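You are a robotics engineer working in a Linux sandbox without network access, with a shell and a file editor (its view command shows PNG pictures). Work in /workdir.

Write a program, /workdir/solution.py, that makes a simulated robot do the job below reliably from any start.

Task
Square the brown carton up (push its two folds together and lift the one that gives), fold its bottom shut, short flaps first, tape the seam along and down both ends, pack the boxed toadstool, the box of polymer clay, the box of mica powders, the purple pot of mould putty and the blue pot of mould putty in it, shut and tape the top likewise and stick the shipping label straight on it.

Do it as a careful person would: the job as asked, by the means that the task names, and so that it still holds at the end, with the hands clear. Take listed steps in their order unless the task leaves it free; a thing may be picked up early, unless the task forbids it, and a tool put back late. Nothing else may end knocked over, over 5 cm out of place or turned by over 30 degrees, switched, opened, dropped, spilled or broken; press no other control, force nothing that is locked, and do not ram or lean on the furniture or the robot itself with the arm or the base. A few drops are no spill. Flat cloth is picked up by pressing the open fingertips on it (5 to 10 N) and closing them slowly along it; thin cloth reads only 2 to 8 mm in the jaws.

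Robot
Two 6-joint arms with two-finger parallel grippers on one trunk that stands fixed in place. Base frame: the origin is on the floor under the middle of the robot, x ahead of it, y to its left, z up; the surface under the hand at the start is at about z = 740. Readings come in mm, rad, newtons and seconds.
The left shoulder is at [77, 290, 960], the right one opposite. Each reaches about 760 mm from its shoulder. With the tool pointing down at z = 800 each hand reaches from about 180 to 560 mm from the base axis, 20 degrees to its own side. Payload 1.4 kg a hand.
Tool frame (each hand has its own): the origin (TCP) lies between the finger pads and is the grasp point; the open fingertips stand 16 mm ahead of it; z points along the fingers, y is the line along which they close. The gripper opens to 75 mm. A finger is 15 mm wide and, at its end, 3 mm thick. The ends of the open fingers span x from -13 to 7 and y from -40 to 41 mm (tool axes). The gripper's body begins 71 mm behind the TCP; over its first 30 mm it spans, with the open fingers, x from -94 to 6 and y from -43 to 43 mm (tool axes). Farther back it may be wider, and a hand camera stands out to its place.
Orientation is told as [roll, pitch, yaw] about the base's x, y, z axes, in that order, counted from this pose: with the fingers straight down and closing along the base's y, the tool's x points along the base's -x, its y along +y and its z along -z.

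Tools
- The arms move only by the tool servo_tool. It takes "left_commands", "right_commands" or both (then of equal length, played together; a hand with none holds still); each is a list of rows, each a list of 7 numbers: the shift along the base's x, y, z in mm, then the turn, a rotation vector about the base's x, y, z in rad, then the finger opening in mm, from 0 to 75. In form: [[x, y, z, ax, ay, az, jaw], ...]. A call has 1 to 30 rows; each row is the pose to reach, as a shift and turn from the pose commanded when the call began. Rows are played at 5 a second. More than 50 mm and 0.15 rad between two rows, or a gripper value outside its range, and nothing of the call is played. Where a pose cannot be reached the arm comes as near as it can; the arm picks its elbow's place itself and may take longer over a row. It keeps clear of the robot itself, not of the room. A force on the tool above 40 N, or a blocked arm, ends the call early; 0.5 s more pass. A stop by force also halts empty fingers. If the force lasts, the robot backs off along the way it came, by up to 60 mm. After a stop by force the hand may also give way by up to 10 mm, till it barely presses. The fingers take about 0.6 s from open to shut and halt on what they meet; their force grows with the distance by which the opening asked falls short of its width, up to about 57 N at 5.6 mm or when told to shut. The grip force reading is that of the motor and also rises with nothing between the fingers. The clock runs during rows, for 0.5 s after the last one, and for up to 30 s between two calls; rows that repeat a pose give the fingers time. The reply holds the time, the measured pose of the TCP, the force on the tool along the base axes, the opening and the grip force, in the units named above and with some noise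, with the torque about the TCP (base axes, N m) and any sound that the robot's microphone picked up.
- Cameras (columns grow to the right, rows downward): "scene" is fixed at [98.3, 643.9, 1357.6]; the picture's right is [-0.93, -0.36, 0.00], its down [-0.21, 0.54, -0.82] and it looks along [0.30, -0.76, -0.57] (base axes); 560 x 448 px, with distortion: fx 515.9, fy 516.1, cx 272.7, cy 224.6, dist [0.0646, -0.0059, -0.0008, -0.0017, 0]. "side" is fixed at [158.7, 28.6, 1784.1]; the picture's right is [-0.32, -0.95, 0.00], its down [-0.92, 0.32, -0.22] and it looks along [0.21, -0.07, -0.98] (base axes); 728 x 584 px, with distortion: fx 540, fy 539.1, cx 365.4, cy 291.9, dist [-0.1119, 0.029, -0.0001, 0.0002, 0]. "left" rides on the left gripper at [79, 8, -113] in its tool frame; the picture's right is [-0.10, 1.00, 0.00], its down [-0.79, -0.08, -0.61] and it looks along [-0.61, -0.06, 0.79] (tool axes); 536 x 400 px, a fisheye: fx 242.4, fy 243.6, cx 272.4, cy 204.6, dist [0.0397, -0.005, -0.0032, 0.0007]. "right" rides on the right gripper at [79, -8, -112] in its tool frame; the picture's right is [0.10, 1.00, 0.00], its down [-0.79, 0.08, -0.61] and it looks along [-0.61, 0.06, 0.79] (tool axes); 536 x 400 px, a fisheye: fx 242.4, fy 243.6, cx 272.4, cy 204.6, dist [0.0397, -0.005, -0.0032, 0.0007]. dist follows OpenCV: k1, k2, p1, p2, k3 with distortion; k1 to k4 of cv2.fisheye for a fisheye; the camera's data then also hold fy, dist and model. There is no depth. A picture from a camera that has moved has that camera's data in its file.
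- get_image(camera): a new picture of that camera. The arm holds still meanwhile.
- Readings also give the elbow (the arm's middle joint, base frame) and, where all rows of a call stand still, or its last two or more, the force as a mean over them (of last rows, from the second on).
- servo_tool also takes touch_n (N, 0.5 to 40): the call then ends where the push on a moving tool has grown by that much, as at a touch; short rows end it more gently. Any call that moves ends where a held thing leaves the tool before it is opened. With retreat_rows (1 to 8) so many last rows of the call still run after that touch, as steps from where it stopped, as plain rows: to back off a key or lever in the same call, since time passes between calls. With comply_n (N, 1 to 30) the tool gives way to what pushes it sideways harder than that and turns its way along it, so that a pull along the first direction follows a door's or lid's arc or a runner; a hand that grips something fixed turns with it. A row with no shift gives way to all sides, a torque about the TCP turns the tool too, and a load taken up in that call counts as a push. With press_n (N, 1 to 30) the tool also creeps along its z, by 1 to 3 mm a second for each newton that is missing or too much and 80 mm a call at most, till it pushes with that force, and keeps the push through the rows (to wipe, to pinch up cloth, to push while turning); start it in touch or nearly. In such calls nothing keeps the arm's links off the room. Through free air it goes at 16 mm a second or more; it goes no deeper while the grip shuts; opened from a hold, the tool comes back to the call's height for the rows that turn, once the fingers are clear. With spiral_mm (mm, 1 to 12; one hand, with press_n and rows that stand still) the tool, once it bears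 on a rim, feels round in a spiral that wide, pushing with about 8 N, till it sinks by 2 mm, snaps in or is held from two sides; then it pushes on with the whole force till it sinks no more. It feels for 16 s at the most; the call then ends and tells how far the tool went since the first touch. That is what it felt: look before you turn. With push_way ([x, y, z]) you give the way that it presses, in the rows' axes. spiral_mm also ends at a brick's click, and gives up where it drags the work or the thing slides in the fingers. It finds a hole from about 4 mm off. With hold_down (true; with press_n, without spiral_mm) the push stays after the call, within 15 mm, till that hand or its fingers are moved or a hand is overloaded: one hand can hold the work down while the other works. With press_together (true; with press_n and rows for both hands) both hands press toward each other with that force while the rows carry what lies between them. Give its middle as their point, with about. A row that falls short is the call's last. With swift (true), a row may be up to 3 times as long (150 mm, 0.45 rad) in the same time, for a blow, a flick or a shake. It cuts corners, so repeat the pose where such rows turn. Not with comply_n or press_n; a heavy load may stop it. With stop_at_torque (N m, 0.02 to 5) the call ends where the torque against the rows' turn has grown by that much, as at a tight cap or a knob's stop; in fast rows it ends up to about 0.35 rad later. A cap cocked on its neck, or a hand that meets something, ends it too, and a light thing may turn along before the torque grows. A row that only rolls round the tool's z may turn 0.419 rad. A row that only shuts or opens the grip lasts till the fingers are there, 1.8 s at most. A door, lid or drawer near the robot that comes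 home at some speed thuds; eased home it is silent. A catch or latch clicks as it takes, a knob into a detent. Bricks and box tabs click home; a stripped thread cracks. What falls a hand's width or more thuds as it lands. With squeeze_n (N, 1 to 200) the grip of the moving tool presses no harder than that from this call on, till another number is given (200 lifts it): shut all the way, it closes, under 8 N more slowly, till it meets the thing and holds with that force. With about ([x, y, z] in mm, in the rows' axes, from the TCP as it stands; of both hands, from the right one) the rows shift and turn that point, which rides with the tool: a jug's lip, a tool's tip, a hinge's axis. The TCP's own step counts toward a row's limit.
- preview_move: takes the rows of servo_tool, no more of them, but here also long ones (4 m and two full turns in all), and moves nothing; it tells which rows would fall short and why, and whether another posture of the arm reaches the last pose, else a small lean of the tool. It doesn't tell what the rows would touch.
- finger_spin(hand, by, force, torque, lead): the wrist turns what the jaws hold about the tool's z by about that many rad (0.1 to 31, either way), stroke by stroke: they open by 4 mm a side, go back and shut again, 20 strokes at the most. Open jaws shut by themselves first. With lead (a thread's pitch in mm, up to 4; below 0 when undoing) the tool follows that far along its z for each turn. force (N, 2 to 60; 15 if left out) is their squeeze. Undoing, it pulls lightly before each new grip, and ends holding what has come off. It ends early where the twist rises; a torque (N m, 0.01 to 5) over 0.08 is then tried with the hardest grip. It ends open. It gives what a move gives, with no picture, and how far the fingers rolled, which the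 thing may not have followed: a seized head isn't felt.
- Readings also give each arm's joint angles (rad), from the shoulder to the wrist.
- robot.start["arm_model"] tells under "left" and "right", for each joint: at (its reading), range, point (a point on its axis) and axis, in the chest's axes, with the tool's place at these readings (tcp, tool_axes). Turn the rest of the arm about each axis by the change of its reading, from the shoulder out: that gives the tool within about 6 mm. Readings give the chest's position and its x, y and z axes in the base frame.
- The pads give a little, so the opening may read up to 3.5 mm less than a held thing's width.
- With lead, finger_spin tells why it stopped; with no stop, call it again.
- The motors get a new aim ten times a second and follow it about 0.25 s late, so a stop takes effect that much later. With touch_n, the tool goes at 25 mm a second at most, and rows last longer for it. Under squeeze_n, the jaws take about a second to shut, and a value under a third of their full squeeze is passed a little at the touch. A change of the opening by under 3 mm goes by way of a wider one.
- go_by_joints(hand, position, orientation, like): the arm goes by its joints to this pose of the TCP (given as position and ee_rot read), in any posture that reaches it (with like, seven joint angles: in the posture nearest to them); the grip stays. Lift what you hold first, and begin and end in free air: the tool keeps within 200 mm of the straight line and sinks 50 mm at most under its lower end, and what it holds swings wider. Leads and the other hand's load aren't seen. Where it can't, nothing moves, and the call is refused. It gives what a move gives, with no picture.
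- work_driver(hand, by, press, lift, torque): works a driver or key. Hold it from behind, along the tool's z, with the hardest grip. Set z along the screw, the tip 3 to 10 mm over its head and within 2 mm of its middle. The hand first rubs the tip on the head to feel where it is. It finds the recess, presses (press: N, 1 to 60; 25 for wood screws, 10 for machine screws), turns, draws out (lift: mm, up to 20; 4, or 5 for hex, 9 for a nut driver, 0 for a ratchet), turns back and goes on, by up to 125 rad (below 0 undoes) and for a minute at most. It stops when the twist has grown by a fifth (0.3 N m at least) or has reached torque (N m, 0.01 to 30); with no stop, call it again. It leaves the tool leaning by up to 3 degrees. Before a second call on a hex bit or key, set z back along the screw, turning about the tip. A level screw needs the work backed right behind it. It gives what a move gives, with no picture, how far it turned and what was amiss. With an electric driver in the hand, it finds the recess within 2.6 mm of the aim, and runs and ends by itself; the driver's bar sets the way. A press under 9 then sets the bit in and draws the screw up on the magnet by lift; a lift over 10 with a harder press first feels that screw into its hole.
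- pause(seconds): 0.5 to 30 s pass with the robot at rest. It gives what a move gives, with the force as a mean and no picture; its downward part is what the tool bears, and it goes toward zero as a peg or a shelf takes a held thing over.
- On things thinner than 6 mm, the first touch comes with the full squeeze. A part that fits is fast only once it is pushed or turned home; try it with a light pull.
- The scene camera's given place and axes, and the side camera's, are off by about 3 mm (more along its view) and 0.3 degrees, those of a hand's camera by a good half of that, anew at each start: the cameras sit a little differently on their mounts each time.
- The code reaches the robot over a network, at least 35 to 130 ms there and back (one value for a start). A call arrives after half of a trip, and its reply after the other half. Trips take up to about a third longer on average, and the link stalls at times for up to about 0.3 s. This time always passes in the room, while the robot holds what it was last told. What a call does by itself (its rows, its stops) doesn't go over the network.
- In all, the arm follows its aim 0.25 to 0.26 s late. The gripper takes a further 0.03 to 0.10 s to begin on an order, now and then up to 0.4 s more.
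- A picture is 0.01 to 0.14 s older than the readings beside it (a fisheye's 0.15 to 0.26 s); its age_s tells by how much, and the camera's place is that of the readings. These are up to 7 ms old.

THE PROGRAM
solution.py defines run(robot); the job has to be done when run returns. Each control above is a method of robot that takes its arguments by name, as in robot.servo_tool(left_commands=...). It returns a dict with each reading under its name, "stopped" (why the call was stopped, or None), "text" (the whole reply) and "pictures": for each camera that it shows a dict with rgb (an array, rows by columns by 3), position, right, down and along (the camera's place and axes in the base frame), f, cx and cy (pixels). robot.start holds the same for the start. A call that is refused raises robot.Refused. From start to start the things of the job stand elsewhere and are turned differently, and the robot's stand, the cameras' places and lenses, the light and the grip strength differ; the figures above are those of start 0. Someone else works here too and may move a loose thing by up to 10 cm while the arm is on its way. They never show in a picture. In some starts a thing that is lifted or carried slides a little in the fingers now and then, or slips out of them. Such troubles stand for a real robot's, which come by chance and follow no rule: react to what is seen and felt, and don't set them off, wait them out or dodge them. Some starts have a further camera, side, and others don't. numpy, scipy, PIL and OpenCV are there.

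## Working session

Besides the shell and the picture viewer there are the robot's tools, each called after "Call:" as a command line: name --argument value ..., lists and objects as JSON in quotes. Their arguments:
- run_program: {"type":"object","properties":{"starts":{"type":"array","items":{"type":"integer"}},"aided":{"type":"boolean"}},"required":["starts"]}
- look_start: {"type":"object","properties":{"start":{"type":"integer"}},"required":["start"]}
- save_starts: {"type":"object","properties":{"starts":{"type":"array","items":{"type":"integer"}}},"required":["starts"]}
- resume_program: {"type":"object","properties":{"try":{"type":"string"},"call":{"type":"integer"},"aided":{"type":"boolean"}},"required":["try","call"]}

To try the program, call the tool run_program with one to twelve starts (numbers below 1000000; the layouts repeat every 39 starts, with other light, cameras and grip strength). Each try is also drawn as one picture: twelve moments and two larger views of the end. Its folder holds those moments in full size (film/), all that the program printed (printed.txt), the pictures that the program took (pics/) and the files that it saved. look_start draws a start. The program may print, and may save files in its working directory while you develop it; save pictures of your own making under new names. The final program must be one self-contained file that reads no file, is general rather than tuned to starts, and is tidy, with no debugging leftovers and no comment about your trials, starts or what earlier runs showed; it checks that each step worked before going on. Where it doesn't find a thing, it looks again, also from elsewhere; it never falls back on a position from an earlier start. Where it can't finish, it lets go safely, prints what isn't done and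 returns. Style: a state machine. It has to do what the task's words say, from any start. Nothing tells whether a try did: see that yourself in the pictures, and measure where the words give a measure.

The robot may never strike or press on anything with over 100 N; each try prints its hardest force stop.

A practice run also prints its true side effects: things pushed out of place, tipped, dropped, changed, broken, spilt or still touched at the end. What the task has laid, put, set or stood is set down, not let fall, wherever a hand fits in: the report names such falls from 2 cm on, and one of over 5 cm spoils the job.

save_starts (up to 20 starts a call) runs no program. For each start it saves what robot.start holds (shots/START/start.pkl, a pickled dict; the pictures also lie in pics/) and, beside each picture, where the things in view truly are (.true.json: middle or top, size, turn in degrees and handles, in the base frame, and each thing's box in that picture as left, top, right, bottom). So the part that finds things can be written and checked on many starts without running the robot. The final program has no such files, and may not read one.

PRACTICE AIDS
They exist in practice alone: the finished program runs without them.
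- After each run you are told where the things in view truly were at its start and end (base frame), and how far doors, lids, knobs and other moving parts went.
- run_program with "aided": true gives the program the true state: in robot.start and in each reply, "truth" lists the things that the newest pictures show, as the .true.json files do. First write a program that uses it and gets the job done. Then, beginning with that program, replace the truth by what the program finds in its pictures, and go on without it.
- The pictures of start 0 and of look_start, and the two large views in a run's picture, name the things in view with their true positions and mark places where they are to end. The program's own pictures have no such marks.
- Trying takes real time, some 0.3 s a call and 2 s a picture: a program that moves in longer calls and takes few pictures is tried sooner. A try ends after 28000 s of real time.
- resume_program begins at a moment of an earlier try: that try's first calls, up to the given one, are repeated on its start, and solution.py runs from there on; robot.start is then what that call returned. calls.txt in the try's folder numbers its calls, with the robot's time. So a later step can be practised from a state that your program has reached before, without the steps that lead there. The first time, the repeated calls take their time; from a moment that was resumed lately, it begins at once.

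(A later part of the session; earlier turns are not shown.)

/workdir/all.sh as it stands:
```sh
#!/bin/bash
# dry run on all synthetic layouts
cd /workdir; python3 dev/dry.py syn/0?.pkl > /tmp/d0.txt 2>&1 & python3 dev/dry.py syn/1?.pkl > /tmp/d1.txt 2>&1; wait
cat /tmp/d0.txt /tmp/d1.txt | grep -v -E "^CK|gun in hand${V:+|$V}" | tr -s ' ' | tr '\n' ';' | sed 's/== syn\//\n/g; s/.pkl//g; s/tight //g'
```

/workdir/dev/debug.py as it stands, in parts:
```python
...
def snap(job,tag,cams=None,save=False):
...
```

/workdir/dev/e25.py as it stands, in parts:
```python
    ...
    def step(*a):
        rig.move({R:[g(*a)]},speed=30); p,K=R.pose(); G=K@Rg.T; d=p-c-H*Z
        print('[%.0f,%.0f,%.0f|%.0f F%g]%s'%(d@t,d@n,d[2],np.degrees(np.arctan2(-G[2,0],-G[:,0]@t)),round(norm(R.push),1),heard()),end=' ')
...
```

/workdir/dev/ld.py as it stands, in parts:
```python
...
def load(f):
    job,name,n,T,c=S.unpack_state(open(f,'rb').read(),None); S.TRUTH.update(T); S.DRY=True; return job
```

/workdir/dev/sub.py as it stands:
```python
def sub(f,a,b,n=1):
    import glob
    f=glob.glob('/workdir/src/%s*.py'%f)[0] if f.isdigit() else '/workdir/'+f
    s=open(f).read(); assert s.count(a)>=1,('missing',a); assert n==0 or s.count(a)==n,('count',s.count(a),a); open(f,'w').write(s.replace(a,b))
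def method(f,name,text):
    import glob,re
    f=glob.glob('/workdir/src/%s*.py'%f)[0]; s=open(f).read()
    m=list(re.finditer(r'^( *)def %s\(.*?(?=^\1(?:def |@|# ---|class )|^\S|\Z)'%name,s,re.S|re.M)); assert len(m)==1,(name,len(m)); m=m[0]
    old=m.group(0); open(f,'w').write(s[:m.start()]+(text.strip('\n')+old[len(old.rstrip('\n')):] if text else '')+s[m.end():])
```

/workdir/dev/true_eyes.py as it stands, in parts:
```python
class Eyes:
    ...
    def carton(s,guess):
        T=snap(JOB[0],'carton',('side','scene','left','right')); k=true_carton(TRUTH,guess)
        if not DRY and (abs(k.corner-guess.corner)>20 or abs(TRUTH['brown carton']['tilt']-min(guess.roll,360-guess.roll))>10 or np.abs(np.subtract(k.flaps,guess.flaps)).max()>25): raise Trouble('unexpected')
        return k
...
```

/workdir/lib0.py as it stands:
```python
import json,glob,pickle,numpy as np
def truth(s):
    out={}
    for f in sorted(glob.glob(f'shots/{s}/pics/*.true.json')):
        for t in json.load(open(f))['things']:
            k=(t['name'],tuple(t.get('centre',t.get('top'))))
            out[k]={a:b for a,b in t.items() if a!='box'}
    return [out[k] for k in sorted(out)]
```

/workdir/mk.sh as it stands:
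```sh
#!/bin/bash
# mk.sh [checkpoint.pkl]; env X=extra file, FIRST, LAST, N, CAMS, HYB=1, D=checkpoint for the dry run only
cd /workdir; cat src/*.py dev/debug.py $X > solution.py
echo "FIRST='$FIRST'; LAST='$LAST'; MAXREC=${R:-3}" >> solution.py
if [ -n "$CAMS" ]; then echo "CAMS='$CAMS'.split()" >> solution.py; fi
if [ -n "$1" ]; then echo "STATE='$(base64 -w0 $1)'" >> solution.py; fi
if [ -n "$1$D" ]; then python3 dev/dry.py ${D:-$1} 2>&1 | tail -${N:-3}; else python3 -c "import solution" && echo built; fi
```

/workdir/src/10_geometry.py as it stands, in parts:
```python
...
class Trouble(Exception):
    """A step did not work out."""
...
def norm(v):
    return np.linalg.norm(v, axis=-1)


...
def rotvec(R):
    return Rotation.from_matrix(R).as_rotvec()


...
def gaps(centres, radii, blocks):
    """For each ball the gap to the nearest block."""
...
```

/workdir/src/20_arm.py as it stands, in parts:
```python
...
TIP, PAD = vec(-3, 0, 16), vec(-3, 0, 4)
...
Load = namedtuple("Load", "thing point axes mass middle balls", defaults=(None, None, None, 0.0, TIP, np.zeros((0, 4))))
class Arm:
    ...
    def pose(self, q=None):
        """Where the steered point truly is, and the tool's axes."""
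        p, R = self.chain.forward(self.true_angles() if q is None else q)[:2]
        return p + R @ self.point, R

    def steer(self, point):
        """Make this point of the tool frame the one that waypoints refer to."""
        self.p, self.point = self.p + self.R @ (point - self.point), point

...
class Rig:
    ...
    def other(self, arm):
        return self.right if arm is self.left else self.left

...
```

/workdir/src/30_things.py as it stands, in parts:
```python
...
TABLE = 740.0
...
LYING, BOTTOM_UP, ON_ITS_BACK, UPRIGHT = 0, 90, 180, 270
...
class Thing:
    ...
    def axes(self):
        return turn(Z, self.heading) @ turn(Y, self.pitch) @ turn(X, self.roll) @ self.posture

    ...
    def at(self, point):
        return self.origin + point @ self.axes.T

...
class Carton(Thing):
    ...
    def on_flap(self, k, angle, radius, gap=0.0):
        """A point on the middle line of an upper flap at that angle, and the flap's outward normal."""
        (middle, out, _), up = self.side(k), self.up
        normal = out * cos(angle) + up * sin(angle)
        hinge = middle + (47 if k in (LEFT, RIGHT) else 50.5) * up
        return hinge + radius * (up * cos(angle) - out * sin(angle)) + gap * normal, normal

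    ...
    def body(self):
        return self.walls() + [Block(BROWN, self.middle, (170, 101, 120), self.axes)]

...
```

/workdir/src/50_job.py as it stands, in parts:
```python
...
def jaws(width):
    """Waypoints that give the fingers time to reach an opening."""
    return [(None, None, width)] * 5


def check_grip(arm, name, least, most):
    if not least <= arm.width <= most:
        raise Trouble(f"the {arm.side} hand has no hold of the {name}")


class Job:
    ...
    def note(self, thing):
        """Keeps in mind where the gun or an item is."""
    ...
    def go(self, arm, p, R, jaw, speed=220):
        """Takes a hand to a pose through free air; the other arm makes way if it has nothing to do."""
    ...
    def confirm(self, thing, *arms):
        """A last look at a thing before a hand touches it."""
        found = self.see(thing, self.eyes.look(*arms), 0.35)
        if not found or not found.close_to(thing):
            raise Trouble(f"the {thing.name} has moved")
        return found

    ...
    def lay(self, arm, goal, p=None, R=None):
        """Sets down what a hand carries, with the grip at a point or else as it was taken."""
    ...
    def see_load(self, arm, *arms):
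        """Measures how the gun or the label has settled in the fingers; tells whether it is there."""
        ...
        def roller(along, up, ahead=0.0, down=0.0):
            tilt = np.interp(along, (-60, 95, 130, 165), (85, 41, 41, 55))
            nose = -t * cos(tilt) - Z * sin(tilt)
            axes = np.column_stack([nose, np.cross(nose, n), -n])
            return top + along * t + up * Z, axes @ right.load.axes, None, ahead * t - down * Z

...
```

```bash
cd /workdir && cat > /tmp/e1.py <<'EOF'
import sys; sys.path.insert(0,'/workdir/dev')
from sub import sub, method
sub('50','bent.on_flap(k, angle, 60 - max(angle, 0) / 25, 6)','bent.on_flap(k, angle, 62 - max(angle, 0) / 20, 6)')
sub('50','np.interp(angle, (0, 20, 136), (0, 2, 5))','np.interp(angle, (0, 20, 45, 136), (0, 2.6, 4.3, 5))')
sub('50','''        plough = ((-112, 58, 0, 0), (-95, 58, 3, 1), (-80, 56, 6, 2), (-60, 53, 6, 3), (-35, 48, 5, 4), (-22, 30, 4, 6),
                  (-20, 15, 2, 8), (-20, 3, 0, 10))
        way = [(top + out * n + up * Z, None, None, ahead * n - down * Z) for out, up, ahead, down in plough]
''','''        plough = np.array([(-15, -112, 58, 0, 0), (-15, -95, 58, 3, 1), (-20, -80, 56, 6, 2), (-30, -60, 53, 6, 3),
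                           (-45, -35, 48, 5, 4), (-52, -22, 30, 4, 6), (-52, -20, 15, 2, 8), (-50, -20, 3, 0, 10)])
        way = [(top + step[:3] @ (t, n, Z), None, None, step[3:] @ (n, -Z)) for step in plough]
''')
sub('50','for _, _, ahead, _ in plough[1:]]','for ahead in plough[1:, 3]]')
sub('50','- 18 * n + 65 * t','- 18 * n + 18 * t')
sub('50','top + 10 * t + 5 * Z','top + 16 * t + 5 * Z')
sub('50','roller(-165, 0)','roller(-165, 35)')
sub('50','''        snap(self, "pinched")  # DEBUG
''','''        self.carton = goal
''')
sub('50','''              + [(pinch[-1] + 50 * Z,)]}, speed=40)
        self.carton = goal
''','''              + [(pinch[-1] + 50 * Z,)]}, speed=40)
''')
method('50','lay','''    def lay(self, arm, goal, p=None, R=None):
        """Sets down what a hand carries, with the grip at a point or else as it was taken."""
        move, inside = self.rig.move, goal.level > TABLE
        if p is None:
            p, R = goal.at(arm.load.point), goal.axes @ arm.load.axes
        heights = (195, 110, 50) if inside else (55,)
        arm.steer(PAD)
        self.go(arm, p + heights[0] * Z, R, 0, speed=150)
        check_grip(arm, goal.name, 8, 75)
        if inside:
            self.confirm(self.carton, self.rig.other(arm))
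            before = arm.load
            if self.see_load(arm, arm) and norm(rotvec(arm.load.axes.T @ before.axes)) < 0.25:
                p = p + R @ (before.middle - arm.load.middle)
            elif self.first_time(f"the {goal.name} has slid"):
                raise Trouble(f"the {goal.name} has slid in the fingers")
        above = [(p + height * Z, R) for height in heights]
        for path, speed in ((above, 70), ([(p,), ()], 35)):
            move({arm: path}, speed)
            short = arm.pose()[0][2] - arm.p[2]
            if inside and short > 14 and (speed == 70 or self.first_time(f"the {goal.name} sits high")):
                move({arm: above[::-1]}, 50)
                raise Trouble(f"something is in the way of the {goal.name}")
        snap(self, "put", (arm.side,))  # DEBUG
        arm.load = Load()
        self.note(goal)
        move({arm: jaws(min(75, arm.width + (11 if inside else goal.leeway))) + [(p + 30 * Z,)]}, speed=35)
        move({arm: above[::-1]})
''')
sub('50','''    def let_go(self):''','''    def first_time(self, mishap):
        """Some mishaps are worth one new attempt, and are put up with after that."""
        self.visits[mishap] += 1
        return self.visits[mishap] == 1

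    def let_go(self):''')
sub('50','"""Measures how the gun or the label has settled in the fingers; tells whether it is there."""','"""Measures how a thing has settled in the fingers; tells whether it is there."""')
sub('50','''        if thing.level > TABLE:
            self.contents''','''        if self.carton.roll == UPRIGHT and gaps(thing.top, 0, self.carton.body()) < 0:
            self.contents''')
sub('30','''        middle = self.top - self.size[2] / 2 * Z
''','''        middle = self.at(self.size[2] / 2 * Z)
''')
EOF
python3 /tmp/e1.py; sed -i 's/gaps(thing.top, 0, self.carton.body()) < 0/gaps(thing.origin + 10 * Z, 0, self.carton.body()) < 0/' src/50_job.py; python3 dev/syn.py >/dev/null 2>&1; V="box|pot of|park|in hand|The job|stroke" ./all.sh | cut -c1-330
```

```text
00; fold_long_flaps 1654 left 0.24;time 340 cpu 7;
01;time 356 cpu 6;
02;time 334 cpu 8;
03; fold_long_flaps 1654 left 0.26;time 363 cpu 8;
04; fold_long_flaps 1654 left 0.26;time 340 cpu 8;
05; fold_long_flaps 1654 left 0.26;time 345 cpu 8;
06;time 382 cpu 9;
07; fold_long_flaps 1654 left 0.27;time 352 cpu 8;
08; fold_long_flaps 1654 left 0.26;time 353 cpu 8;
09; fold_long_flaps 1654 left 0.26;time 356 cpu 9;
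10; fold_long_flaps 1654 left 0.26;time 349 cpu 7;
11;time 348 cpu 6;
12; fold_long_flaps 1654 left 0.26;time 352 cpu 7;
13;time 336 cpu 10;
14; fold_long_flaps 1654 left 0.26;time 351 cpu 8;
15;time 358 cpu 7;
16; fold_long_flaps 1654 left 0.26;time 341 cpu 9;
17;time 358 cpu 10;
18;time 336 cpu 8;
19;time 368 cpu 9;
```

```bash
cd /workdir && sed -i 's#^cd /workdir; python3#cd /workdir; ./mk.sh >/dev/null; python3 dev/syn.py >/dev/null 2>\&1; python3#' all.sh && cat > final.sh <<'EOF'
#!/bin/bash
cd /workdir; cat src/*.py | grep -v '# DEBUG$' > solution.py; python3 -c "import solution" && python3 -m pyflakes solution.py 2>/dev/null; wc -l solution.py
EOF
chmod +x final.sh; V="box|pot of|park|in hand|The job|stroke|left 0.2[0-9]" ./all.sh | cut -c1-200
```

```text
00; fold_long_flaps 1658 left -0.31; label 0.74 35 21 -1;time 939 cpu 37;
01; fold_long_flaps 1658 left -0.29; label 0.71 30 13 -1;time 1050 cpu 41;
02; fold_long_flaps 1658 left -0.21; label 1.03 -40 21 1;time 1036 cpu 42;
03; fold_long_flaps 1658 left -0.30; label 1.05 -30 21 1;time 1007 cpu 48;
04; fold_long_flaps 1658 left -0.30; label 0.67 -25 29 1;time 1049 cpu 38;
05; fold_long_flaps 1658 left -0.30; label 0.76 20 21 -1;time 1070 cpu 35;
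06; fold_long_flaps 1658 left -0.29; label 0.98 30 21 -1;time 995 cpu 38;
07; fold_long_flaps 1658 left -0.27; label 0.40 -25 29 1;time 967 cpu 40;
08; fold_long_flaps 1658 left -0.30; label 0.76 20 17 -1;time 978 cpu 38;
09; fold_long_flaps 1658 left -0.30; label 0.64 45 13 -1;time 1040 cpu 39;
10; fold_long_flaps 1658 left -0.30; label 0.67 -25 29 1;time 1010 cpu 35;
11; fold_long_flaps 1658 left -0.29; label 0.68 30 13 -1;time 1053 cpu 38;
12; fold_long_flaps 1658 left -0.30; label 1.00 25 21 -1;time 1041 cpu 45;
13; fold_long_flaps 1658 left -0.29; label -0.19 70 21 -1;time 1003 cpu 41;
14; fold_long_flaps 1658 left -0.30; label 0.71 45 21 -1;time 993 cpu 39;
15; label -1.07 -35 13 1;time 1037 cpu 35;
16; fold_long_flaps 1658 left -0.30; label 0.79 45 21 -1;time 944 cpu 35;
17; fold_long_flaps 1658 left -0.28; label 0.84 -25 29 1;time 969 cpu 39;
18; fold_long_flaps 1658 left -0.22; label 0.65 -30 29 1;time 1017 cpu 38;
19; fold_long_flaps 1658 left -0.28; label 0.65 -45 9 1;time 1083 cpu 38;
```

Call:
run_program --starts '[0,1,2,4,5,7,9,10]' --aided true

```text
start 0: the program ran to its end; ended at 1010 s after 568 calls; force stops 1, the hardest at 40 N; side effects: pk carton back is still touched; picture: runs/075_start0/film.png
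truly, at the start (base frame, mm): brown carton middle [304.0, -113.0, 742.0], turned -85.0 degrees; boxed toadstool middle [444.0, 34.0, 761.0], turned -29.0 degrees; brown carton inside top [260.0, -116.0, 818.0], turned -85.0 degrees; box of polymer clay middle [561.0, 48.0, 757.0], turned -9.0 degrees; box of mica powders middle [473.0, 170.0, 756.0], turned 106.0 degrees; pot of mould putty middle [385.0, 164.0, 761.0], turned 79.0 degrees; pot of mould putty middle [298.0, 50.0, 761.0], turned 152.0 degrees; shipping label middle [606.0, -346.0, 815.0], turned -109.0 degrees; brown carton back wall middle [316.0, -262.0, 751.0], turned to 178.0 degrees (shut 90.0, open 0.0); brown carton back top flap middle [405.0, -255.0, 751.0], turned to 0.0 degrees (shut 90.0, open 0.0); brown carton front top flap middle [393.0, -106.0, 742.0], turned to 0.0 degrees (shut 90.0, open 0.0); brown carton left wall middle [302.0, -83.0, 748.0], turned to 2.0 degrees (shut 90.0, open 0.0); brown carton back bottom flap middle [228.0, -269.0, 751.0], turned to 0.0 degrees (shut 90.0, open 0.0); brown carton left top flap middle [386.0, -76.0, 748.0], turned to 0.0 degrees (shut 90.0, open 0.0); brown carton front bottom flap middle [216.0, -120.0, 742.0], turned to 0.0 degrees (shut 90.0, open 0.0); brown carton left bottom flap middle [217.0, -90.0, 748.0], turned to 0.0 degrees (shut 90.0, open 0.0)
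truly, at the end (base frame, mm): brown carton middle [172.0, -154.0, 861.0], turned -91.0 degrees; boxed toadstool middle [448.0, 48.0, 761.0], turned -29.0 degrees; brown carton inside top [247.0, -155.0, 908.0], turned -91.0 degrees; box of polymer clay middle [561.0, 48.0, 757.0], turned -9.0 degrees; box of mica powders middle [473.0, 170.0, 756.0], turned 106.0 degrees; pot of mould putty middle [385.0, 164.0, 761.0], turned 79.0 degrees; pot of mould putty middle [288.0, 56.0, 761.0], turned 154.0 degrees; shipping label middle [606.0, -346.0, 815.0], turned -109.0 degrees; brown carton back bottom flap middle [301.0, -157.0, 947.0], turned to 35.5 degrees (shut 90.0, open 0.0); brown carton back wall middle [326.0, -157.0, 866.0], turned to 90.3 degrees (shut 90.0, open 0.0); brown carton left bottom flap middle [248.0, -87.0, 912.0], turned to 87.1 degrees (shut 90.0, open 0.0); brown carton left wall middle [250.0, -49.0, 864.0], turned to 89.7 degrees (shut 90.0, open 0.0); brown carton right bottom flap middle [246.0, -224.0, 913.0], turned to 86.8 degrees (shut 90.0, open 0.0); brown carton front bottom flap middle [199.0, -155.0, 937.0], turned to 50.6 degrees (shut 90.0, open 0.0); brown carton back top flap middle [330.0, -157.0, 778.0], turned to -1.6 degrees (shut 90.0, open 0.0); brown carton right wall middle [247.0, -263.0, 864.0], turned to 89.7 degrees (shut 90.0, open 0.0)
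truly, parts that move: brown carton back wall turns from 90 (shut) to 0 (open) degrees: 178 at the start, 45 to 178 on the way, 90.3 at the end; brown carton back top flap turns from 90 (shut) to 0 (open) degrees: 0 at the start, -2.3 to 1.4 on the way, -1.6 at the end; brown carton front top flap turns from 90 (shut) to 0 (open) degrees: 0 at the start, -1.3 to 1.9 on the way, -1 at the end; brown carton left wall turns from 90 (shut) to 0 (open) degrees: 2 at the start, 2 to 135 on the way, 89.7 at the end; brown carton back bottom flap turns from 90 (shut) to 0 (open) degrees: 0 at the start, -22.1 to 63.8 on the way, 35.5 at the end; brown carton left top flap turns from 90 (shut) to 0 (open) degrees: 0 at the start, 0 to 1.5 on the way, 0.1 at the end; brown carton front bottom flap turns from 90 (shut) to 0 (open) degrees: 0 at the start, -2.6 to 90.3 on the way, 50.6 at the end; brown carton left bottom flap turns from 90 (shut) to 0 (open) degrees: 0 at the start, 0 to 152.1 on the way, 87.1 at the end

start 1: the program ran to its end; ended at 1681 s after 941 calls; force stops 0; side effects: none; picture: runs/075_start1/film.png
truly, at the start (base frame, mm): brown carton middle [505.0, 35.0, 742.0], turned -90.0 degrees; boxed toadstool middle [611.0, 346.0, 761.0], turned 155.0 degrees; brown carton inside top [460.0, 35.0, 818.0], turned -90.0 degrees; box of polymer clay middle [553.0, 222.0, 757.0], turned -32.0 degrees; box of mica powders middle [638.0, 186.0, 756.0], turned -100.0 degrees; pot of mould putty middle [460.0, 227.0, 761.0], turned 107.0 degrees; pot of mould putty middle [417.0, 336.0, 761.0], turned 16.0 degrees; shipping label middle [675.0, -285.0, 815.0], turned -90.0 degrees; brown carton left bottom flap middle [420.0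, 65.0, 748.0], turned to 0.0 degrees (shut 90.0, open 0.0); red tape gun middle [469.0, -378.0, 769.0], turned 6.0 degrees; brown carton front bottom flap middle [416.0, 35.0, 742.0], turned to 0.0 degrees (shut 90.0, open 0.0); brown carton left wall middle [505.0, 65.0, 748.0], turned to 2.0 degrees (shut 90.0, open 0.0); brown carton left top flap middle [590.0, 65.0, 748.0], turned to 0.0 degrees (shut 90.0, open 0.0); brown carton right bottom flap middle [420.0, -145.0, 744.0], turned to -0.0 degrees (shut 90.0, open 0.0); brown carton front top flap middle [594.0, 35.0, 742.0], turned to 0.0 degrees (shut 90.0, open 0.0); brown carton back bottom flap middle [416.0, -115.0, 751.0], turned to 0.0 degrees (shut 90.0, open 0.0)
truly, at the end (base frame, mm): brown carton middle [521.0, -18.0, 792.0], turned -41.0 degrees; shipping label middle [490.0, -51.0, 845.0], turned -133.0 degrees; brown carton left top flap middle [417.0, -30.0, 839.0], turned to 89.8 degrees (shut 90.0, open 0.0); brown carton right top flap middle [522.0, -119.0, 839.0], turned to 89.8 degrees (shut 90.0, open 0.0); brown carton front top flap middle [496.0, -47.0, 843.0], turned to 90.1 degrees (shut 90.0, open 0.0); brown carton back top flap middle [443.0, -103.0, 843.0], turned to 89.9 degrees (shut 90.0, open 0.0); brown carton left wall middle [389.0, -5.0, 792.0], turned to 91.1 degrees (shut 90.0, open 0.0); brown carton right wall middle [550.0, -145.0, 792.0], turned to 91.1 degrees (shut 90.0, open 0.0); brown carton back wall middle [418.0, -132.0, 792.0], turned to 88.9 degrees (shut 90.0, open 0.0); red tape gun middle [472.0, -378.0, 769.0], turned 7.0 degrees; label feeder middle [701.0, -285.0, 777.0], turned -90.0 degrees
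truly, parts that move: brown carton left bottom flap turns from 90 (shut) to 0 (open) degrees: 0 at the start, 0 to 156.4 on the way, 89.7 at the end; brown carton front bottom flap turns from 90 (shut) to 0 (open) degrees: 0 at the start, -8.7 to 90.3 on the way, 90 at the end; brown carton left wall turns from 90 (shut) to 0 (open) degrees: 2 at the start, 2 to 129.8 on the way, 91.1 at the end; brown carton left top flap turns from 90 (shut) to 0 (open) degrees: 0 at the start, -14.4 to 130 on the way, 89.8 at the end; brown carton right bottom flap turns from 90 (shut) to 0 (open) degrees: -0 at the start, -1.4 to 145.2 on the way, 89.7 at the end; brown carton front top flap turns from 90 (shut) to 0 (open) degrees: 0 at the start, -10.5 to 90.3 on the way, 90.1 at the end; brown carton back bottom flap turns from 90 (shut) to 0 (open) degrees: 0 at the start, -19.1 to 90.3 on the way, 90 at the end; brown carton back wall turns from 90 (shut) to 0 (open) degrees: 178 at the start, 50.2 to 178 on the way, 88.9 at the end

start 2: the program ran to its end; ended at 1729 s after 986 calls; force stops 0; side effects: pk carton front top is still touched; picture: runs/075_start2/film.png
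truly, at the start (base frame, mm): brown carton middle [453.0, -98.0, 742.0], turned -82.0 degrees; boxed toadstool middle [638.0, -21.0, 761.0], turned -34.0 degrees; brown carton inside top [409.0, -104.0, 818.0], turned -82.0 degrees; box of polymer clay middle [551.0, 150.0, 757.0], turned -157.0 degrees; box of mica powders middle [658.0, 172.0, 756.0], turned -167.0 degrees; pot of mould putty middle [450.0, 161.0, 761.0], turned 159.0 degrees; pot of mould putty middle [406.0, 258.0, 761.0], turned -162.0 degrees; shipping label middle [788.0, -309.0, 815.0], turned -59.0 degrees; brown carton front bottom flap middle [365.0, -111.0, 742.0], turned to 0.0 degrees (shut 90.0, open 0.0); brown carton back bottom flap middle [386.0, -259.0, 751.0], turned to 0.0 degrees (shut 90.0, open 0.0); brown carton left bottom flap middle [364.0, -80.0, 748.0], turned to 0.0 degrees (shut 90.0, open 0.0); brown carton back wall middle [474.0, -246.0, 751.0], turned to 178.0 degrees (shut 90.0, open 0.0); brown carton left wall middle [448.0, -68.0, 748.0], turned to 2.0 degrees (shut 90.0, open 0.0); brown carton front top flap middle [541.0, -85.0, 742.0], turned to 0.0 degrees (shut 90.0, open 0.0); brown carton left top flap middle [532.0, -56.0, 748.0], turned to 0.0 degrees (shut 90.0, open 0.0); brown carton back top flap middle [562.0, -234.0, 751.0], turned to 0.0 degrees (shut 90.0, open 0.0)
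truly, at the end (base frame, mm): brown carton middle [470.0, -92.0, 792.0], turned -70.0 degrees; brown carton inside top [398.0, -118.0, 748.0], turned -70.0 degrees; pot of mould putty middle [410.0, -42.0, 768.0], turned -110.0 degrees; pot of mould putty middle [438.0, -101.0, 764.0], turned -20.0 degrees; shipping label middle [788.0, -309.0, 815.0], turned -59.0 degrees; brown carton front top flap middle [439.0, -103.0, 862.0], turned to 60.8 degrees (shut 90.0, open 0.0); brown carton left top flap middle [374.0, -54.0, 841.0], turned to 87.8 degrees (shut 90.0, open 0.0); brown carton left wall middle [361.0, -18.0, 792.0], turned to 89.8 degrees (shut 90.0, open 0.0); brown carton front bottom flap middle [434.0, -105.0, 742.0], turned to 90.0 degrees (shut 90.0, open 0.0); brown carton back top flap middle [354.0, -135.0, 867.0], turned to 51.6 degrees (shut 90.0, open 0.0); brown carton right top flap middle [422.0, -183.0, 841.0], turned to 87.7 degrees (shut 90.0, open 0.0); brown carton left bottom flap middle [374.0, -54.0, 745.0], turned to 89.7 degrees (shut 90.0, open 0.0); brown carton back wall middle [326.0, -145.0, 792.0], turned to 90.2 degrees (shut 90.0, open 0.0); brown carton right bottom flap middle [422.0, -183.0, 745.0], turned to 89.7 degrees (shut 90.0, open 0.0); brown carton right wall middle [435.0, -219.0, 792.0], turned to 89.8 degrees (shut 90.0, open 0.0); leaflet middle [839.0, 42.0, 873.0], turned -92.0 degrees
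truly, parts that move: brown carton front bottom flap turns from 90 (shut) to 0 (open) degrees: 0 at the start, -15.1 to 90.3 on the way, 90 at the end; brown carton back bottom flap turns from 90 (shut) to 0 (open) degrees: 0 at the start, -20.4 to 90.3 on the way, 90 at the end; brown carton left bottom flap turns from 90 (shut) to 0 (open) degrees: 0 at the start, 0 to 156.2 on the way, 89.7 at the end; brown carton back wall turns from 90 (shut) to 0 (open) degrees: 178 at the start, 49.9 to 178 on the way, 90.2 at the end; brown carton left wall turns from 90 (shut) to 0 (open) degrees: 2 at the start, 2 to 130.1 on the way, 89.8 at the end; brown carton front top flap turns from 90 (shut) to 0 (open) degrees: 0 at the start, -8.9 to 89.8 on the way, 60.8 at the end; brown carton left top flap turns from 90 (shut) to 0 (open) degrees: 0 at the start, -12.8 to 130.1 on the way, 87.8 at the end; brown carton back top flap turns from 90 (shut) to 0 (open) degrees: 0 at the start, -9.9 to 90.3 on the way, 51.6 at the end

start 4: the program ran to its end; ended at 737 s after 442 calls; force stops 0; side effects: pk carton back is still touched; pk carton back bottom is still touched; picture: runs/075_start4/film.png
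truly, at the start (base frame, mm): brown carton middle [399.0, -61.0, 742.0], turned -98.0 degrees; boxed toadstool middle [529.0, 244.0, 761.0], turned -168.0 degrees; brown carton inside top [355.0, -55.0, 818.0], turned -98.0 degrees; box of polymer clay middle [382.0, 249.0, 757.0], turned 69.0 degrees; box of mica powders middle [463.0, 114.0, 756.0], turned 71.0 degrees; pot of mould putty middle [333.0, 157.0, 761.0], turned 127.0 degrees; pot of mould putty middle [278.0, 260.0, 761.0], turned 25.0 degrees; shipping label middle [615.0, -261.0, 815.0], turned -69.0 degrees; red tape gun middle [374.0, -439.0, 769.0], turned 13.0 degrees; brown carton right bottom flap middle [290.0, -228.0, 744.0], turned to -0.0 degrees (shut 90.0, open 0.0); brown carton right wall middle [374.0, -240.0, 744.0], turned to 2.0 degrees (shut 90.0, open 0.0); brown carton left bottom flap middle [319.0, -20.0, 748.0], turned to 0.0 degrees (shut 90.0, open 0.0); brown carton back bottom flap middle [291.0, -198.0, 751.0], turned to 0.0 degrees (shut 90.0, open 0.0); brown carton back wall middle [379.0, -210.0, 751.0], turned to 178.0 degrees (shut 90.0, open 0.0); brown carton front bottom flap middle [311.0, -49.0, 742.0], turned to 0.0 degrees (shut 90.0, open 0.0); brown carton left wall middle [403.0, -31.0, 748.0], turned to 2.0 degrees (shut 90.0, open 0.0)
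truly, at the end (base frame, mm): brown carton middle [222.0, -89.0, 869.0], turned -99.0 degrees; boxed toadstool middle [529.0, 244.0, 761.0], turned -168.0 degrees; brown carton inside top [299.0, -101.0, 912.0], turned -99.0 degrees; box of polymer clay middle [382.0, 249.0, 757.0], turned 69.0 degrees; box of mica powders middle [463.0, 119.0, 756.0], turned 71.0 degrees; pot of mould putty middle [333.0, 157.0, 761.0], turned 127.0 degrees; pot of mould putty middle [278.0, 260.0, 761.0], turned 25.0 degrees; shipping label middle [615.0, -261.0, 815.0], turned -69.0 degrees; brown carton back bottom flap middle [345.0, -109.0, 941.0], turned to 52.7 degrees (shut 90.0, open 0.0); brown carton back wall middle [374.0, -113.0, 866.0], turned to 90.2 degrees (shut 90.0, open 0.0); brown carton left bottom flap middle [310.0, -33.0, 916.0], turned to 87.2 degrees (shut 90.0, open 0.0); brown carton left wall middle [315.0, 4.0, 868.0], turned to 89.8 degrees (shut 90.0, open 0.0); brown carton right bottom flap middle [289.0, -169.0, 916.0], turned to 87.3 degrees (shut 90.0, open 0.0); brown carton front bottom flap middle [253.0, -94.0, 943.0], turned to 51.5 degrees (shut 90.0, open 0.0); brown carton back top flap middle [373.0, -113.0, 778.0], turned to -0.2 degrees (shut 90.0, open 0.0); brown carton right wall middle [282.0, -207.0, 868.0], turned to 89.8 degrees (shut 90.0, open 0.0)
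truly, parts that move: brown carton right bottom flap turns from 90 (shut) to 0 (open) degrees: -0 at the start, -1.8 to 138.5 on the way, 87.3 at the end; brown carton right wall turns from 90 (shut) to 0 (open) degrees: 2 at the start, 2 to 131.5 on the way, 89.8 at the end; brown carton left bottom flap turns from 90 (shut) to 0 (open) degrees: 0 at the start, 0 to 156.3 on the way, 87.2 at the end; brown carton back bottom flap turns from 90 (shut) to 0 (open) degrees: 0 at the start, -18.3 to 90.3 on the way, 52.7 at the end; brown carton back wall turns from 90 (shut) to 0 (open) degrees: 178 at the start, 48.5 to 178 on the way, 90.2 at the end; brown carton front bottom flap turns from 90 (shut) to 0 (open) degrees: 0 at the start, -2.1 to 90.3 on the way, 51.5 at the end; brown carton left wall turns from 90 (shut) to 0 (open) degrees: 2 at the start, 2 to 131.5 on the way, 89.8 at the end; brown carton back top flap turns from 90 (shut) to 0 (open) degrees: 0 at the start, -1.2 to 1 on the way, -0.2 at the end

start 5: the program ran to its end; ended at 355 s after 232 calls; force stops 0; side effects: none; picture: runs/075_start5/film.png
truly, at the start (base frame, mm): brown carton middle [444.0, -36.0, 742.0], turned -78.0 degrees; boxed toadstool middle [385.0, 163.0, 761.0], turned 111.0 degrees; brown carton inside top [400.0, -45.0, 818.0], turned -78.0 degrees; box of polymer clay middle [360.0, 264.0, 757.0], turned 131.0 degrees; box of mica powders middle [536.0, 164.0, 756.0], turned -78.0 degrees; pot of mould putty middle [513.0, 282.0, 761.0], turned 98.0 degrees; pot of mould putty middle [272.0, 195.0, 761.0], turned 169.0 degrees; shipping label middle [664.0, -318.0, 815.0], turned -96.0 degrees; brown carton front bottom flap middle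 [357.0, -54.0, 742.0], turned to 0.0 degrees (shut 90.0, open 0.0); brown carton left bottom flap middle [355.0, -24.0, 748.0], turned to 0.0 degrees (shut 90.0, open 0.0); brown carton back bottom flap middle [387.0, -201.0, 751.0], turned to 0.0 degrees (shut 90.0, open 0.0); brown carton left wall middle [438.0, -7.0, 748.0], turned to 2.0 degrees (shut 90.0, open 0.0); brown carton back wall middle [474.0, -183.0, 751.0], turned to 178.0 degrees (shut 90.0, open 0.0); brown carton right wall middle [480.0, -213.0, 744.0], turned to 2.0 degrees (shut 90.0, open 0.0); brown carton left top flap middle [521.0, 10.0, 748.0], turned to 0.0 degrees (shut 90.0, open 0.0); brown carton front top flap middle [531.0, -18.0, 742.0], turned to 0.0 degrees (shut 90.0, open 0.0)
truly, at the end (base frame, mm): brown carton middle [419.0, 70.0, 766.0], turned -76.0 degrees; boxed toadstool middle [379.0, 174.0, 761.0], turned 110.0 degrees; brown carton inside top [380.0, 42.0, 841.0], turned -76.0 degrees; box of polymer clay middle [360.0, 264.0, 757.0], turned 131.0 degrees; box of mica powders middle [536.0, 184.0, 756.0], turned -86.0 degrees; pot of mould putty middle [513.0, 282.0, 761.0], turned 98.0 degrees; pot of mould putty middle [272.0, 195.0, 761.0], turned 169.0 degrees; shipping label middle [664.0, -318.0, 815.0], turned -96.0 degrees; brown carton left top flap middle [496.0, 116.0, 800.0], turned to 0.3 degrees (shut 90.0, open 0.0); brown carton left wall middle [413.0, 96.0, 800.0], turned to 17.6 degrees (shut 90.0, open 0.0); brown carton front top flap middle [506.0, 91.0, 767.0], turned to 0.8 degrees (shut 90.0, open 0.0); brown carton left bottom flap middle [331.0, 76.0, 800.0], turned to 0.1 degrees (shut 90.0, open 0.0); brown carton back wall middle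 [455.0, -76.0, 781.0], turned to 162.4 degrees (shut 90.0, open 0.0); brown carton back bottom flap middle [368.0, -97.0, 781.0], turned to 0.1 degrees (shut 90.0, open 0.0); brown carton back top flap middle [541.0, -55.0, 781.0], turned to 0.1 degrees (shut 90.0, open 0.0); brown carton right wall middle [461.0, -102.0, 747.0], turned to 17.6 degrees (shut 90.0, open 0.0)
truly, parts that move: brown carton front bottom flap turns from 90 (shut) to 0 (open) degrees: 0 at the start, -0.2 to 0 on the way, -0.2 at the end; brown carton left bottom flap turns from 90 (shut) to 0 (open) degrees: 0 at the start, 0 to 0.1 on the way, 0.1 at the end; brown carton back bottom flap turns from 90 (shut) to 0 (open) degrees: 0 at the start, 0 to 0.1 on the way, 0.1 at the end; brown carton left wall turns from 90 (shut) to 0 (open) degrees: 2 at the start, 2 to 79.9 on the way, 17.6 at the end; brown carton back wall turns from 90 (shut) to 0 (open) degrees: 178 at the start, 100.2 to 178 on the way, 162.4 at the end; brown carton right wall turns from 90 (shut) to 0 (open) degrees: 2 at the start, 2 to 79.9 on the way, 17.6 at the end; brown carton left top flap turns from 90 (shut) to 0 (open) degrees: 0 at the start, 0 to 0.3 on the way, 0.3 at the end; brown carton front top flap turns from 90 (shut) to 0 (open) degrees: 0 at the start, 0 to 0.8 on the way, 0.8 at the end

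start 7: the program ran to its end; ended at 802 s after 479 calls; force stops 0; side effects: pk carton back bottom is still touched; picture: runs/075_start7/film.png
truly, at the start (base frame, mm): brown carton middle [355.0, -15.0, 742.0], turned -90.0 degrees; boxed toadstool middle [523.0, 25.0, 761.0], turned 72.0 degrees; brown carton inside top [310.0, -15.0, 818.0], turned -90.0 degrees; box of polymer clay middle [367.0, 269.0, 757.0], turned 67.0 degrees; box of mica powders middle [407.0, 156.0, 756.0], turned 55.0 degrees; pot of mould putty middle [260.0, 268.0, 761.0], turned 158.0 degrees; pot of mould putty middle [458.0, 263.0, 761.0], turned 165.0 degrees; shipping label middle [525.0, -335.0, 815.0], turned -90.0 degrees; brown carton back wall middle [355.0, -165.0, 751.0], turned to 178.0 degrees (shut 90.0, open 0.0); brown carton back bottom flap middle [266.0, -165.0, 751.0], turned to 0.0 degrees (shut 90.0, open 0.0); brown carton back top flap middle [444.0, -165.0, 751.0], turned to 0.0 degrees (shut 90.0, open 0.0); brown carton front bottom flap middle [266.0, -15.0, 742.0], turned to 0.0 degrees (shut 90.0, open 0.0); brown carton left wall middle [355.0, 15.0, 748.0], turned to 2.0 degrees (shut 90.0, open 0.0); brown carton left bottom flap middle [270.0, 15.0, 748.0], turned to 0.0 degrees (shut 90.0, open 0.0); brown carton front top flap middle [444.0, -15.0, 742.0], turned to 0.0 degrees (shut 90.0, open 0.0); brown carton left top flap middle [440.0, 15.0, 748.0], turned to 0.0 degrees (shut 90.0, open 0.0)
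truly, at the end (base frame, mm): brown carton middle [185.0, -124.0, 866.0], turned -88.0 degrees; boxed toadstool middle [523.0, 25.0, 761.0], turned 72.0 degrees; brown carton inside top [261.0, -121.0, 911.0], turned -88.0 degrees; box of polymer clay middle [367.0, 269.0, 757.0], turned 67.0 degrees; box of mica powders middle [409.0, 167.0, 756.0], turned 53.0 degrees; pot of mould putty middle [260.0, 268.0, 761.0], turned 158.0 degrees; pot of mould putty middle [458.0, 263.0, 761.0], turned 165.0 degrees; shipping label middle [525.0, -335.0, 815.0], turned -90.0 degrees; brown carton back wall middle [338.0, -120.0, 866.0], turned to 90.9 degrees (shut 90.0, open 0.0); brown carton back bottom flap middle [317.0, -121.0, 949.0], turned to 34.0 degrees (shut 90.0, open 0.0); brown carton left bottom flap middle [258.0, -53.0, 915.0], turned to 87.6 degrees (shut 90.0, open 0.0); brown carton back top flap middle [339.0, -120.0, 778.0], turned to -1.6 degrees (shut 90.0, open 0.0); brown carton left wall middle [258.0, -15.0, 866.0], turned to 89.1 degrees (shut 90.0, open 0.0); brown carton right bottom flap middle [264.0, -191.0, 916.0], turned to 86.4 degrees (shut 90.0, open 0.0); brown carton front bottom flap middle [214.0, -123.0, 941.0], turned to 51.3 degrees (shut 90.0, open 0.0); brown carton left top flap middle [258.0, -15.0, 782.0], turned to 0.0 degrees (shut 90.0, open 0.0)
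truly, parts that move: brown carton back wall turns from 90 (shut) to 0 (open) degrees: 178 at the start, 48.5 to 178 on the way, 90.9 at the end; brown carton back bottom flap turns from 90 (shut) to 0 (open) degrees: 0 at the start, -21.4 to 60 on the way, 34 at the end; brown carton back top flap turns from 90 (shut) to 0 (open) degrees: 0 at the start, -2.7 to 0.6 on the way, -1.6 at the end; brown carton front bottom flap turns from 90 (shut) to 0 (open) degrees: 0 at the start, -1.8 to 90.3 on the way, 51.3 at the end; brown carton left wall turns from 90 (shut) to 0 (open) degrees: 2 at the start, 2 to 131.5 on the way, 89.1 at the end; brown carton left bottom flap turns from 90 (shut) to 0 (open) degrees: 0 at the start, 0 to 161.8 on the way, 87.6 at the end; brown carton front top flap turns from 90 (shut) to 0 (open) degrees: 0 at the start, -0.7 to 2 on the way, 1.1 at the end; brown carton left top flap turns from 90 (shut) to 0 (open) degrees: 0 at the start, 0 to 0 on the way, 0 at the end

start 9: the program ran to its end; ended at 1581 s after 910 calls; force stops 0; side effects: none; picture: runs/075_start9/film.png
truly, at the start (base frame, mm): brown carton middle [383.0, -53.0, 742.0], turned -87.0 degrees; boxed toadstool middle [448.0, 262.0, 761.0], turned 85.0 degrees; brown carton inside top [339.0, -55.0, 818.0], turned -87.0 degrees; box of polymer clay middle [533.0, 253.0, 757.0], turned 92.0 degrees; box of mica powders middle [514.0, 155.0, 756.0], turned -89.0 degrees; pot of mould putty middle [313.0, 126.0, 761.0], turned 2.0 degrees; pot of mould putty middle [294.0, 224.0, 761.0], turned -162.0 degrees; shipping label middle [663.0, -245.0, 815.0], turned -99.0 degrees; brown carton left bottom flap middle [297.0, -27.0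, 748.0], turned to 0.0 degrees (shut 90.0, open 0.0); brown carton front bottom flap middle [294.0, -58.0, 742.0], turned to 0.0 degrees (shut 90.0, open 0.0); brown carton left wall middle [381.0, -23.0, 748.0], turned to 2.0 degrees (shut 90.0, open 0.0); brown carton back bottom flap middle [303.0, -207.0, 751.0], turned to 0.0 degrees (shut 90.0, open 0.0); brown carton back wall middle [391.0, -202.0, 751.0], turned to 178.0 degrees (shut 90.0, open 0.0); brown carton right bottom flap middle [308.0, -237.0, 744.0], turned to -0.0 degrees (shut 90.0, open 0.0); brown carton left top flap middle [466.0, -18.0, 748.0], turned to 0.0 degrees (shut 90.0, open 0.0); brown carton front top flap middle [472.0, -48.0, 742.0], turned to 0.0 degrees (shut 90.0, open 0.0)
truly, at the end (base frame, mm): brown carton middle [490.0, -58.0, 792.0], turned -51.0 degrees; shipping label middle [453.0, -83.0, 845.0], turned -141.0 degrees; brown carton left top flap middle [386.0, -52.0, 839.0], turned to 89.8 degrees (shut 90.0, open 0.0); brown carton front top flap middle [460.0, -82.0, 843.0], turned to 90.1 degrees (shut 90.0, open 0.0); red tape gun middle [367.0, -391.0, 769.0], turned 26.0 degrees; brown carton left wall middle [362.0, -22.0, 792.0], turned to 90.8 degrees (shut 90.0, open 0.0); brown carton back top flap middle [398.0, -128.0, 843.0], turned to 89.9 degrees (shut 90.0, open 0.0); brown carton right top flap middle [473.0, -158.0, 839.0], turned to 89.8 degrees (shut 90.0, open 0.0); brown carton right wall middle [496.0, -188.0, 792.0], turned to 90.8 degrees (shut 90.0, open 0.0); brown carton back wall middle [368.0, -152.0, 792.0], turned to 89.2 degrees (shut 90.0, open 0.0); leaflet middle [724.0, 70.0, 873.0], turned -90.0 degrees; label feeder middle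 [689.0, -250.0, 777.0], turned -99.0 degrees; short wall middle [495.0, -725.0, 785.0], turned -90.0 degrees; short wall middle [537.0, -725.0, 785.0], turned -90.0 degrees; long wall middle [579.0, -725.0, 785.0], turned -90.0 degrees; wall rack middle [558.0, -725.0, 750.0], turned -90.0 degrees
truly, parts that move: brown carton left bottom flap turns from 90 (shut) to 0 (open) degrees: 0 at the start, 0 to 161.7 on the way, 89.7 at the end; brown carton front bottom flap turns from 90 (shut) to 0 (open) degrees: 0 at the start, -2.9 to 90.3 on the way, 90 at the end; brown carton left wall turns from 90 (shut) to 0 (open) degrees: 2 at the start, 2 to 130.4 on the way, 90.8 at the end; brown carton back bottom flap turns from 90 (shut) to 0 (open) degrees: 0 at the start, -21.9 to 90.3 on the way, 90 at the end; brown carton back wall turns from 90 (shut) to 0 (open) degrees: 178 at the start, 49.6 to 178 on the way, 89.2 at the end; brown carton right bottom flap turns from 90 (shut) to 0 (open) degrees: -0 at the start, -1.6 to 135.6 on the way, 89.7 at the end; brown carton left top flap turns from 90 (shut) to 0 (open) degrees: 0 at the start, -11.5 to 130.1 on the way, 89.8 at the end; brown carton front top flap turns from 90 (shut) to 0 (open) degrees: 0 at the start, -8.9 to 90.3 on the way, 90.1 at the end

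start 10: the program ran to its end; ended at 743 s after 451 calls; force stops 0; side effects: pk carton back is still touched; pk carton back bottom is still touched; picture: runs/075_start10/film.png
truly, at the start (base frame, mm): boxed toadstool middle [478.0, 121.0, 761.0], turned -112.0 degrees; brown carton inside top [410.0, -65.0, 818.0], turned -90.0 degrees; box of polymer clay middle [451.0, 240.0, 757.0], turned 36.0 degrees; box of mica powders middle [631.0, 55.0, 756.0], turned 113.0 degrees; pot of mould putty middle [311.0, 111.0, 761.0], turned -69.0 degrees; pot of mould putty middle [314.0, 203.0, 761.0], turned 28.0 degrees; shipping label middle [625.0, -385.0, 815.0], turned -90.0 degrees; brown carton back bottom flap middle [366.0, -215.0, 751.0], turned to 0.0 degrees (shut 90.0, open 0.0); brown carton front bottom flap middle [366.0, -65.0, 742.0], turned to 0.0 degrees (shut 90.0, open 0.0); brown carton left bottom flap middle [370.0, -35.0, 748.0], turned to 0.0 degrees (shut 90.0, open 0.0); brown carton right bottom flap middle [370.0, -245.0, 744.0], turned to -0.0 degrees (shut 90.0, open 0.0); brown carton back wall middle [455.0, -215.0, 751.0], turned to 178.0 degrees (shut 90.0, open 0.0); brown carton left wall middle [455.0, -35.0, 748.0], turned to 2.0 degrees (shut 90.0, open 0.0); brown carton right wall middle [455.0, -245.0, 744.0], turned to 2.0 degrees (shut 90.0, open 0.0); brown carton back top flap middle [544.0, -215.0, 751.0], turned to 0.0 degrees (shut 90.0, open 0.0); brown carton front top flap middle [544.0, -65.0, 742.0], turned to 0.0 degrees (shut 90.0, open 0.0)
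truly, at the end (base frame, mm): brown carton middle [235.0, -87.0, 866.0], turned -98.0 degrees; boxed toadstool middle [477.0, 129.0, 761.0], turned -111.0 degrees; brown carton inside top [311.0, -98.0, 911.0], turned -98.0 degrees; box of polymer clay middle [451.0, 240.0, 757.0], turned 36.0 degrees; box of mica powders middle [631.0, 55.0, 756.0], turned 113.0 degrees; pot of mould putty middle [311.0, 111.0, 761.0], turned -69.0 degrees; pot of mould putty middle [314.0, 203.0, 761.0], turned 28.0 degrees; shipping label middle [625.0, -385.0, 815.0], turned -90.0 degrees; brown carton back bottom flap middle [357.0, -104.0, 940.0], turned to 52.7 degrees (shut 90.0, open 0.0); brown carton back wall middle [387.0, -108.0, 866.0], turned to 90.1 degrees (shut 90.0, open 0.0); brown carton left bottom flap middle [320.0, -30.0, 915.0], turned to 87.1 degrees (shut 90.0, open 0.0); brown carton left wall middle [326.0, 8.0, 866.0], turned to 89.9 degrees (shut 90.0, open 0.0); brown carton right bottom flap middle [302.0, -166.0, 915.0], turned to 87.2 degrees (shut 90.0, open 0.0); brown carton front bottom flap middle [265.0, -91.0, 941.0], turned to 51.6 degrees (shut 90.0, open 0.0); brown carton back top flap middle [387.0, -108.0, 778.0], turned to 0.4 degrees (shut 90.0, open 0.0); brown carton right wall middle [297.0, -204.0, 866.0], turned to 89.9 degrees (shut 90.0, open 0.0)
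truly, parts that move: brown carton back bottom flap turns from 90 (shut) to 0 (open) degrees: 0 at the start, -20.7 to 90.3 on the way, 52.7 at the end; brown carton front bottom flap turns from 90 (shut) to 0 (open) degrees: 0 at the start, -2 to 90.3 on the way, 51.6 at the end; brown carton left bottom flap turns from 90 (shut) to 0 (open) degrees: 0 at the start, 0 to 161.7 on the way, 87.1 at the end; brown carton right bottom flap turns from 90 (shut) to 0 (open) degrees: -0 at the start, -1.6 to 138 on the way, 87.2 at the end; brown carton back wall turns from 90 (shut) to 0 (open) degrees: 178 at the start, 45.1 to 178 on the way, 90.1 at the end; brown carton left wall turns from 90 (shut) to 0 (open) degrees: 2 at the start, 2 to 134.9 on the way, 89.9 at the end; brown carton right wall turns from 90 (shut) to 0 (open) degrees: 2 at the start, 2 to 134.9 on the way, 89.9 at the end; brown carton back top flap turns from 90 (shut) to 0 (open) degrees: 0 at the start, -1.1 to 1.6 on the way, 0.4 at the end
```

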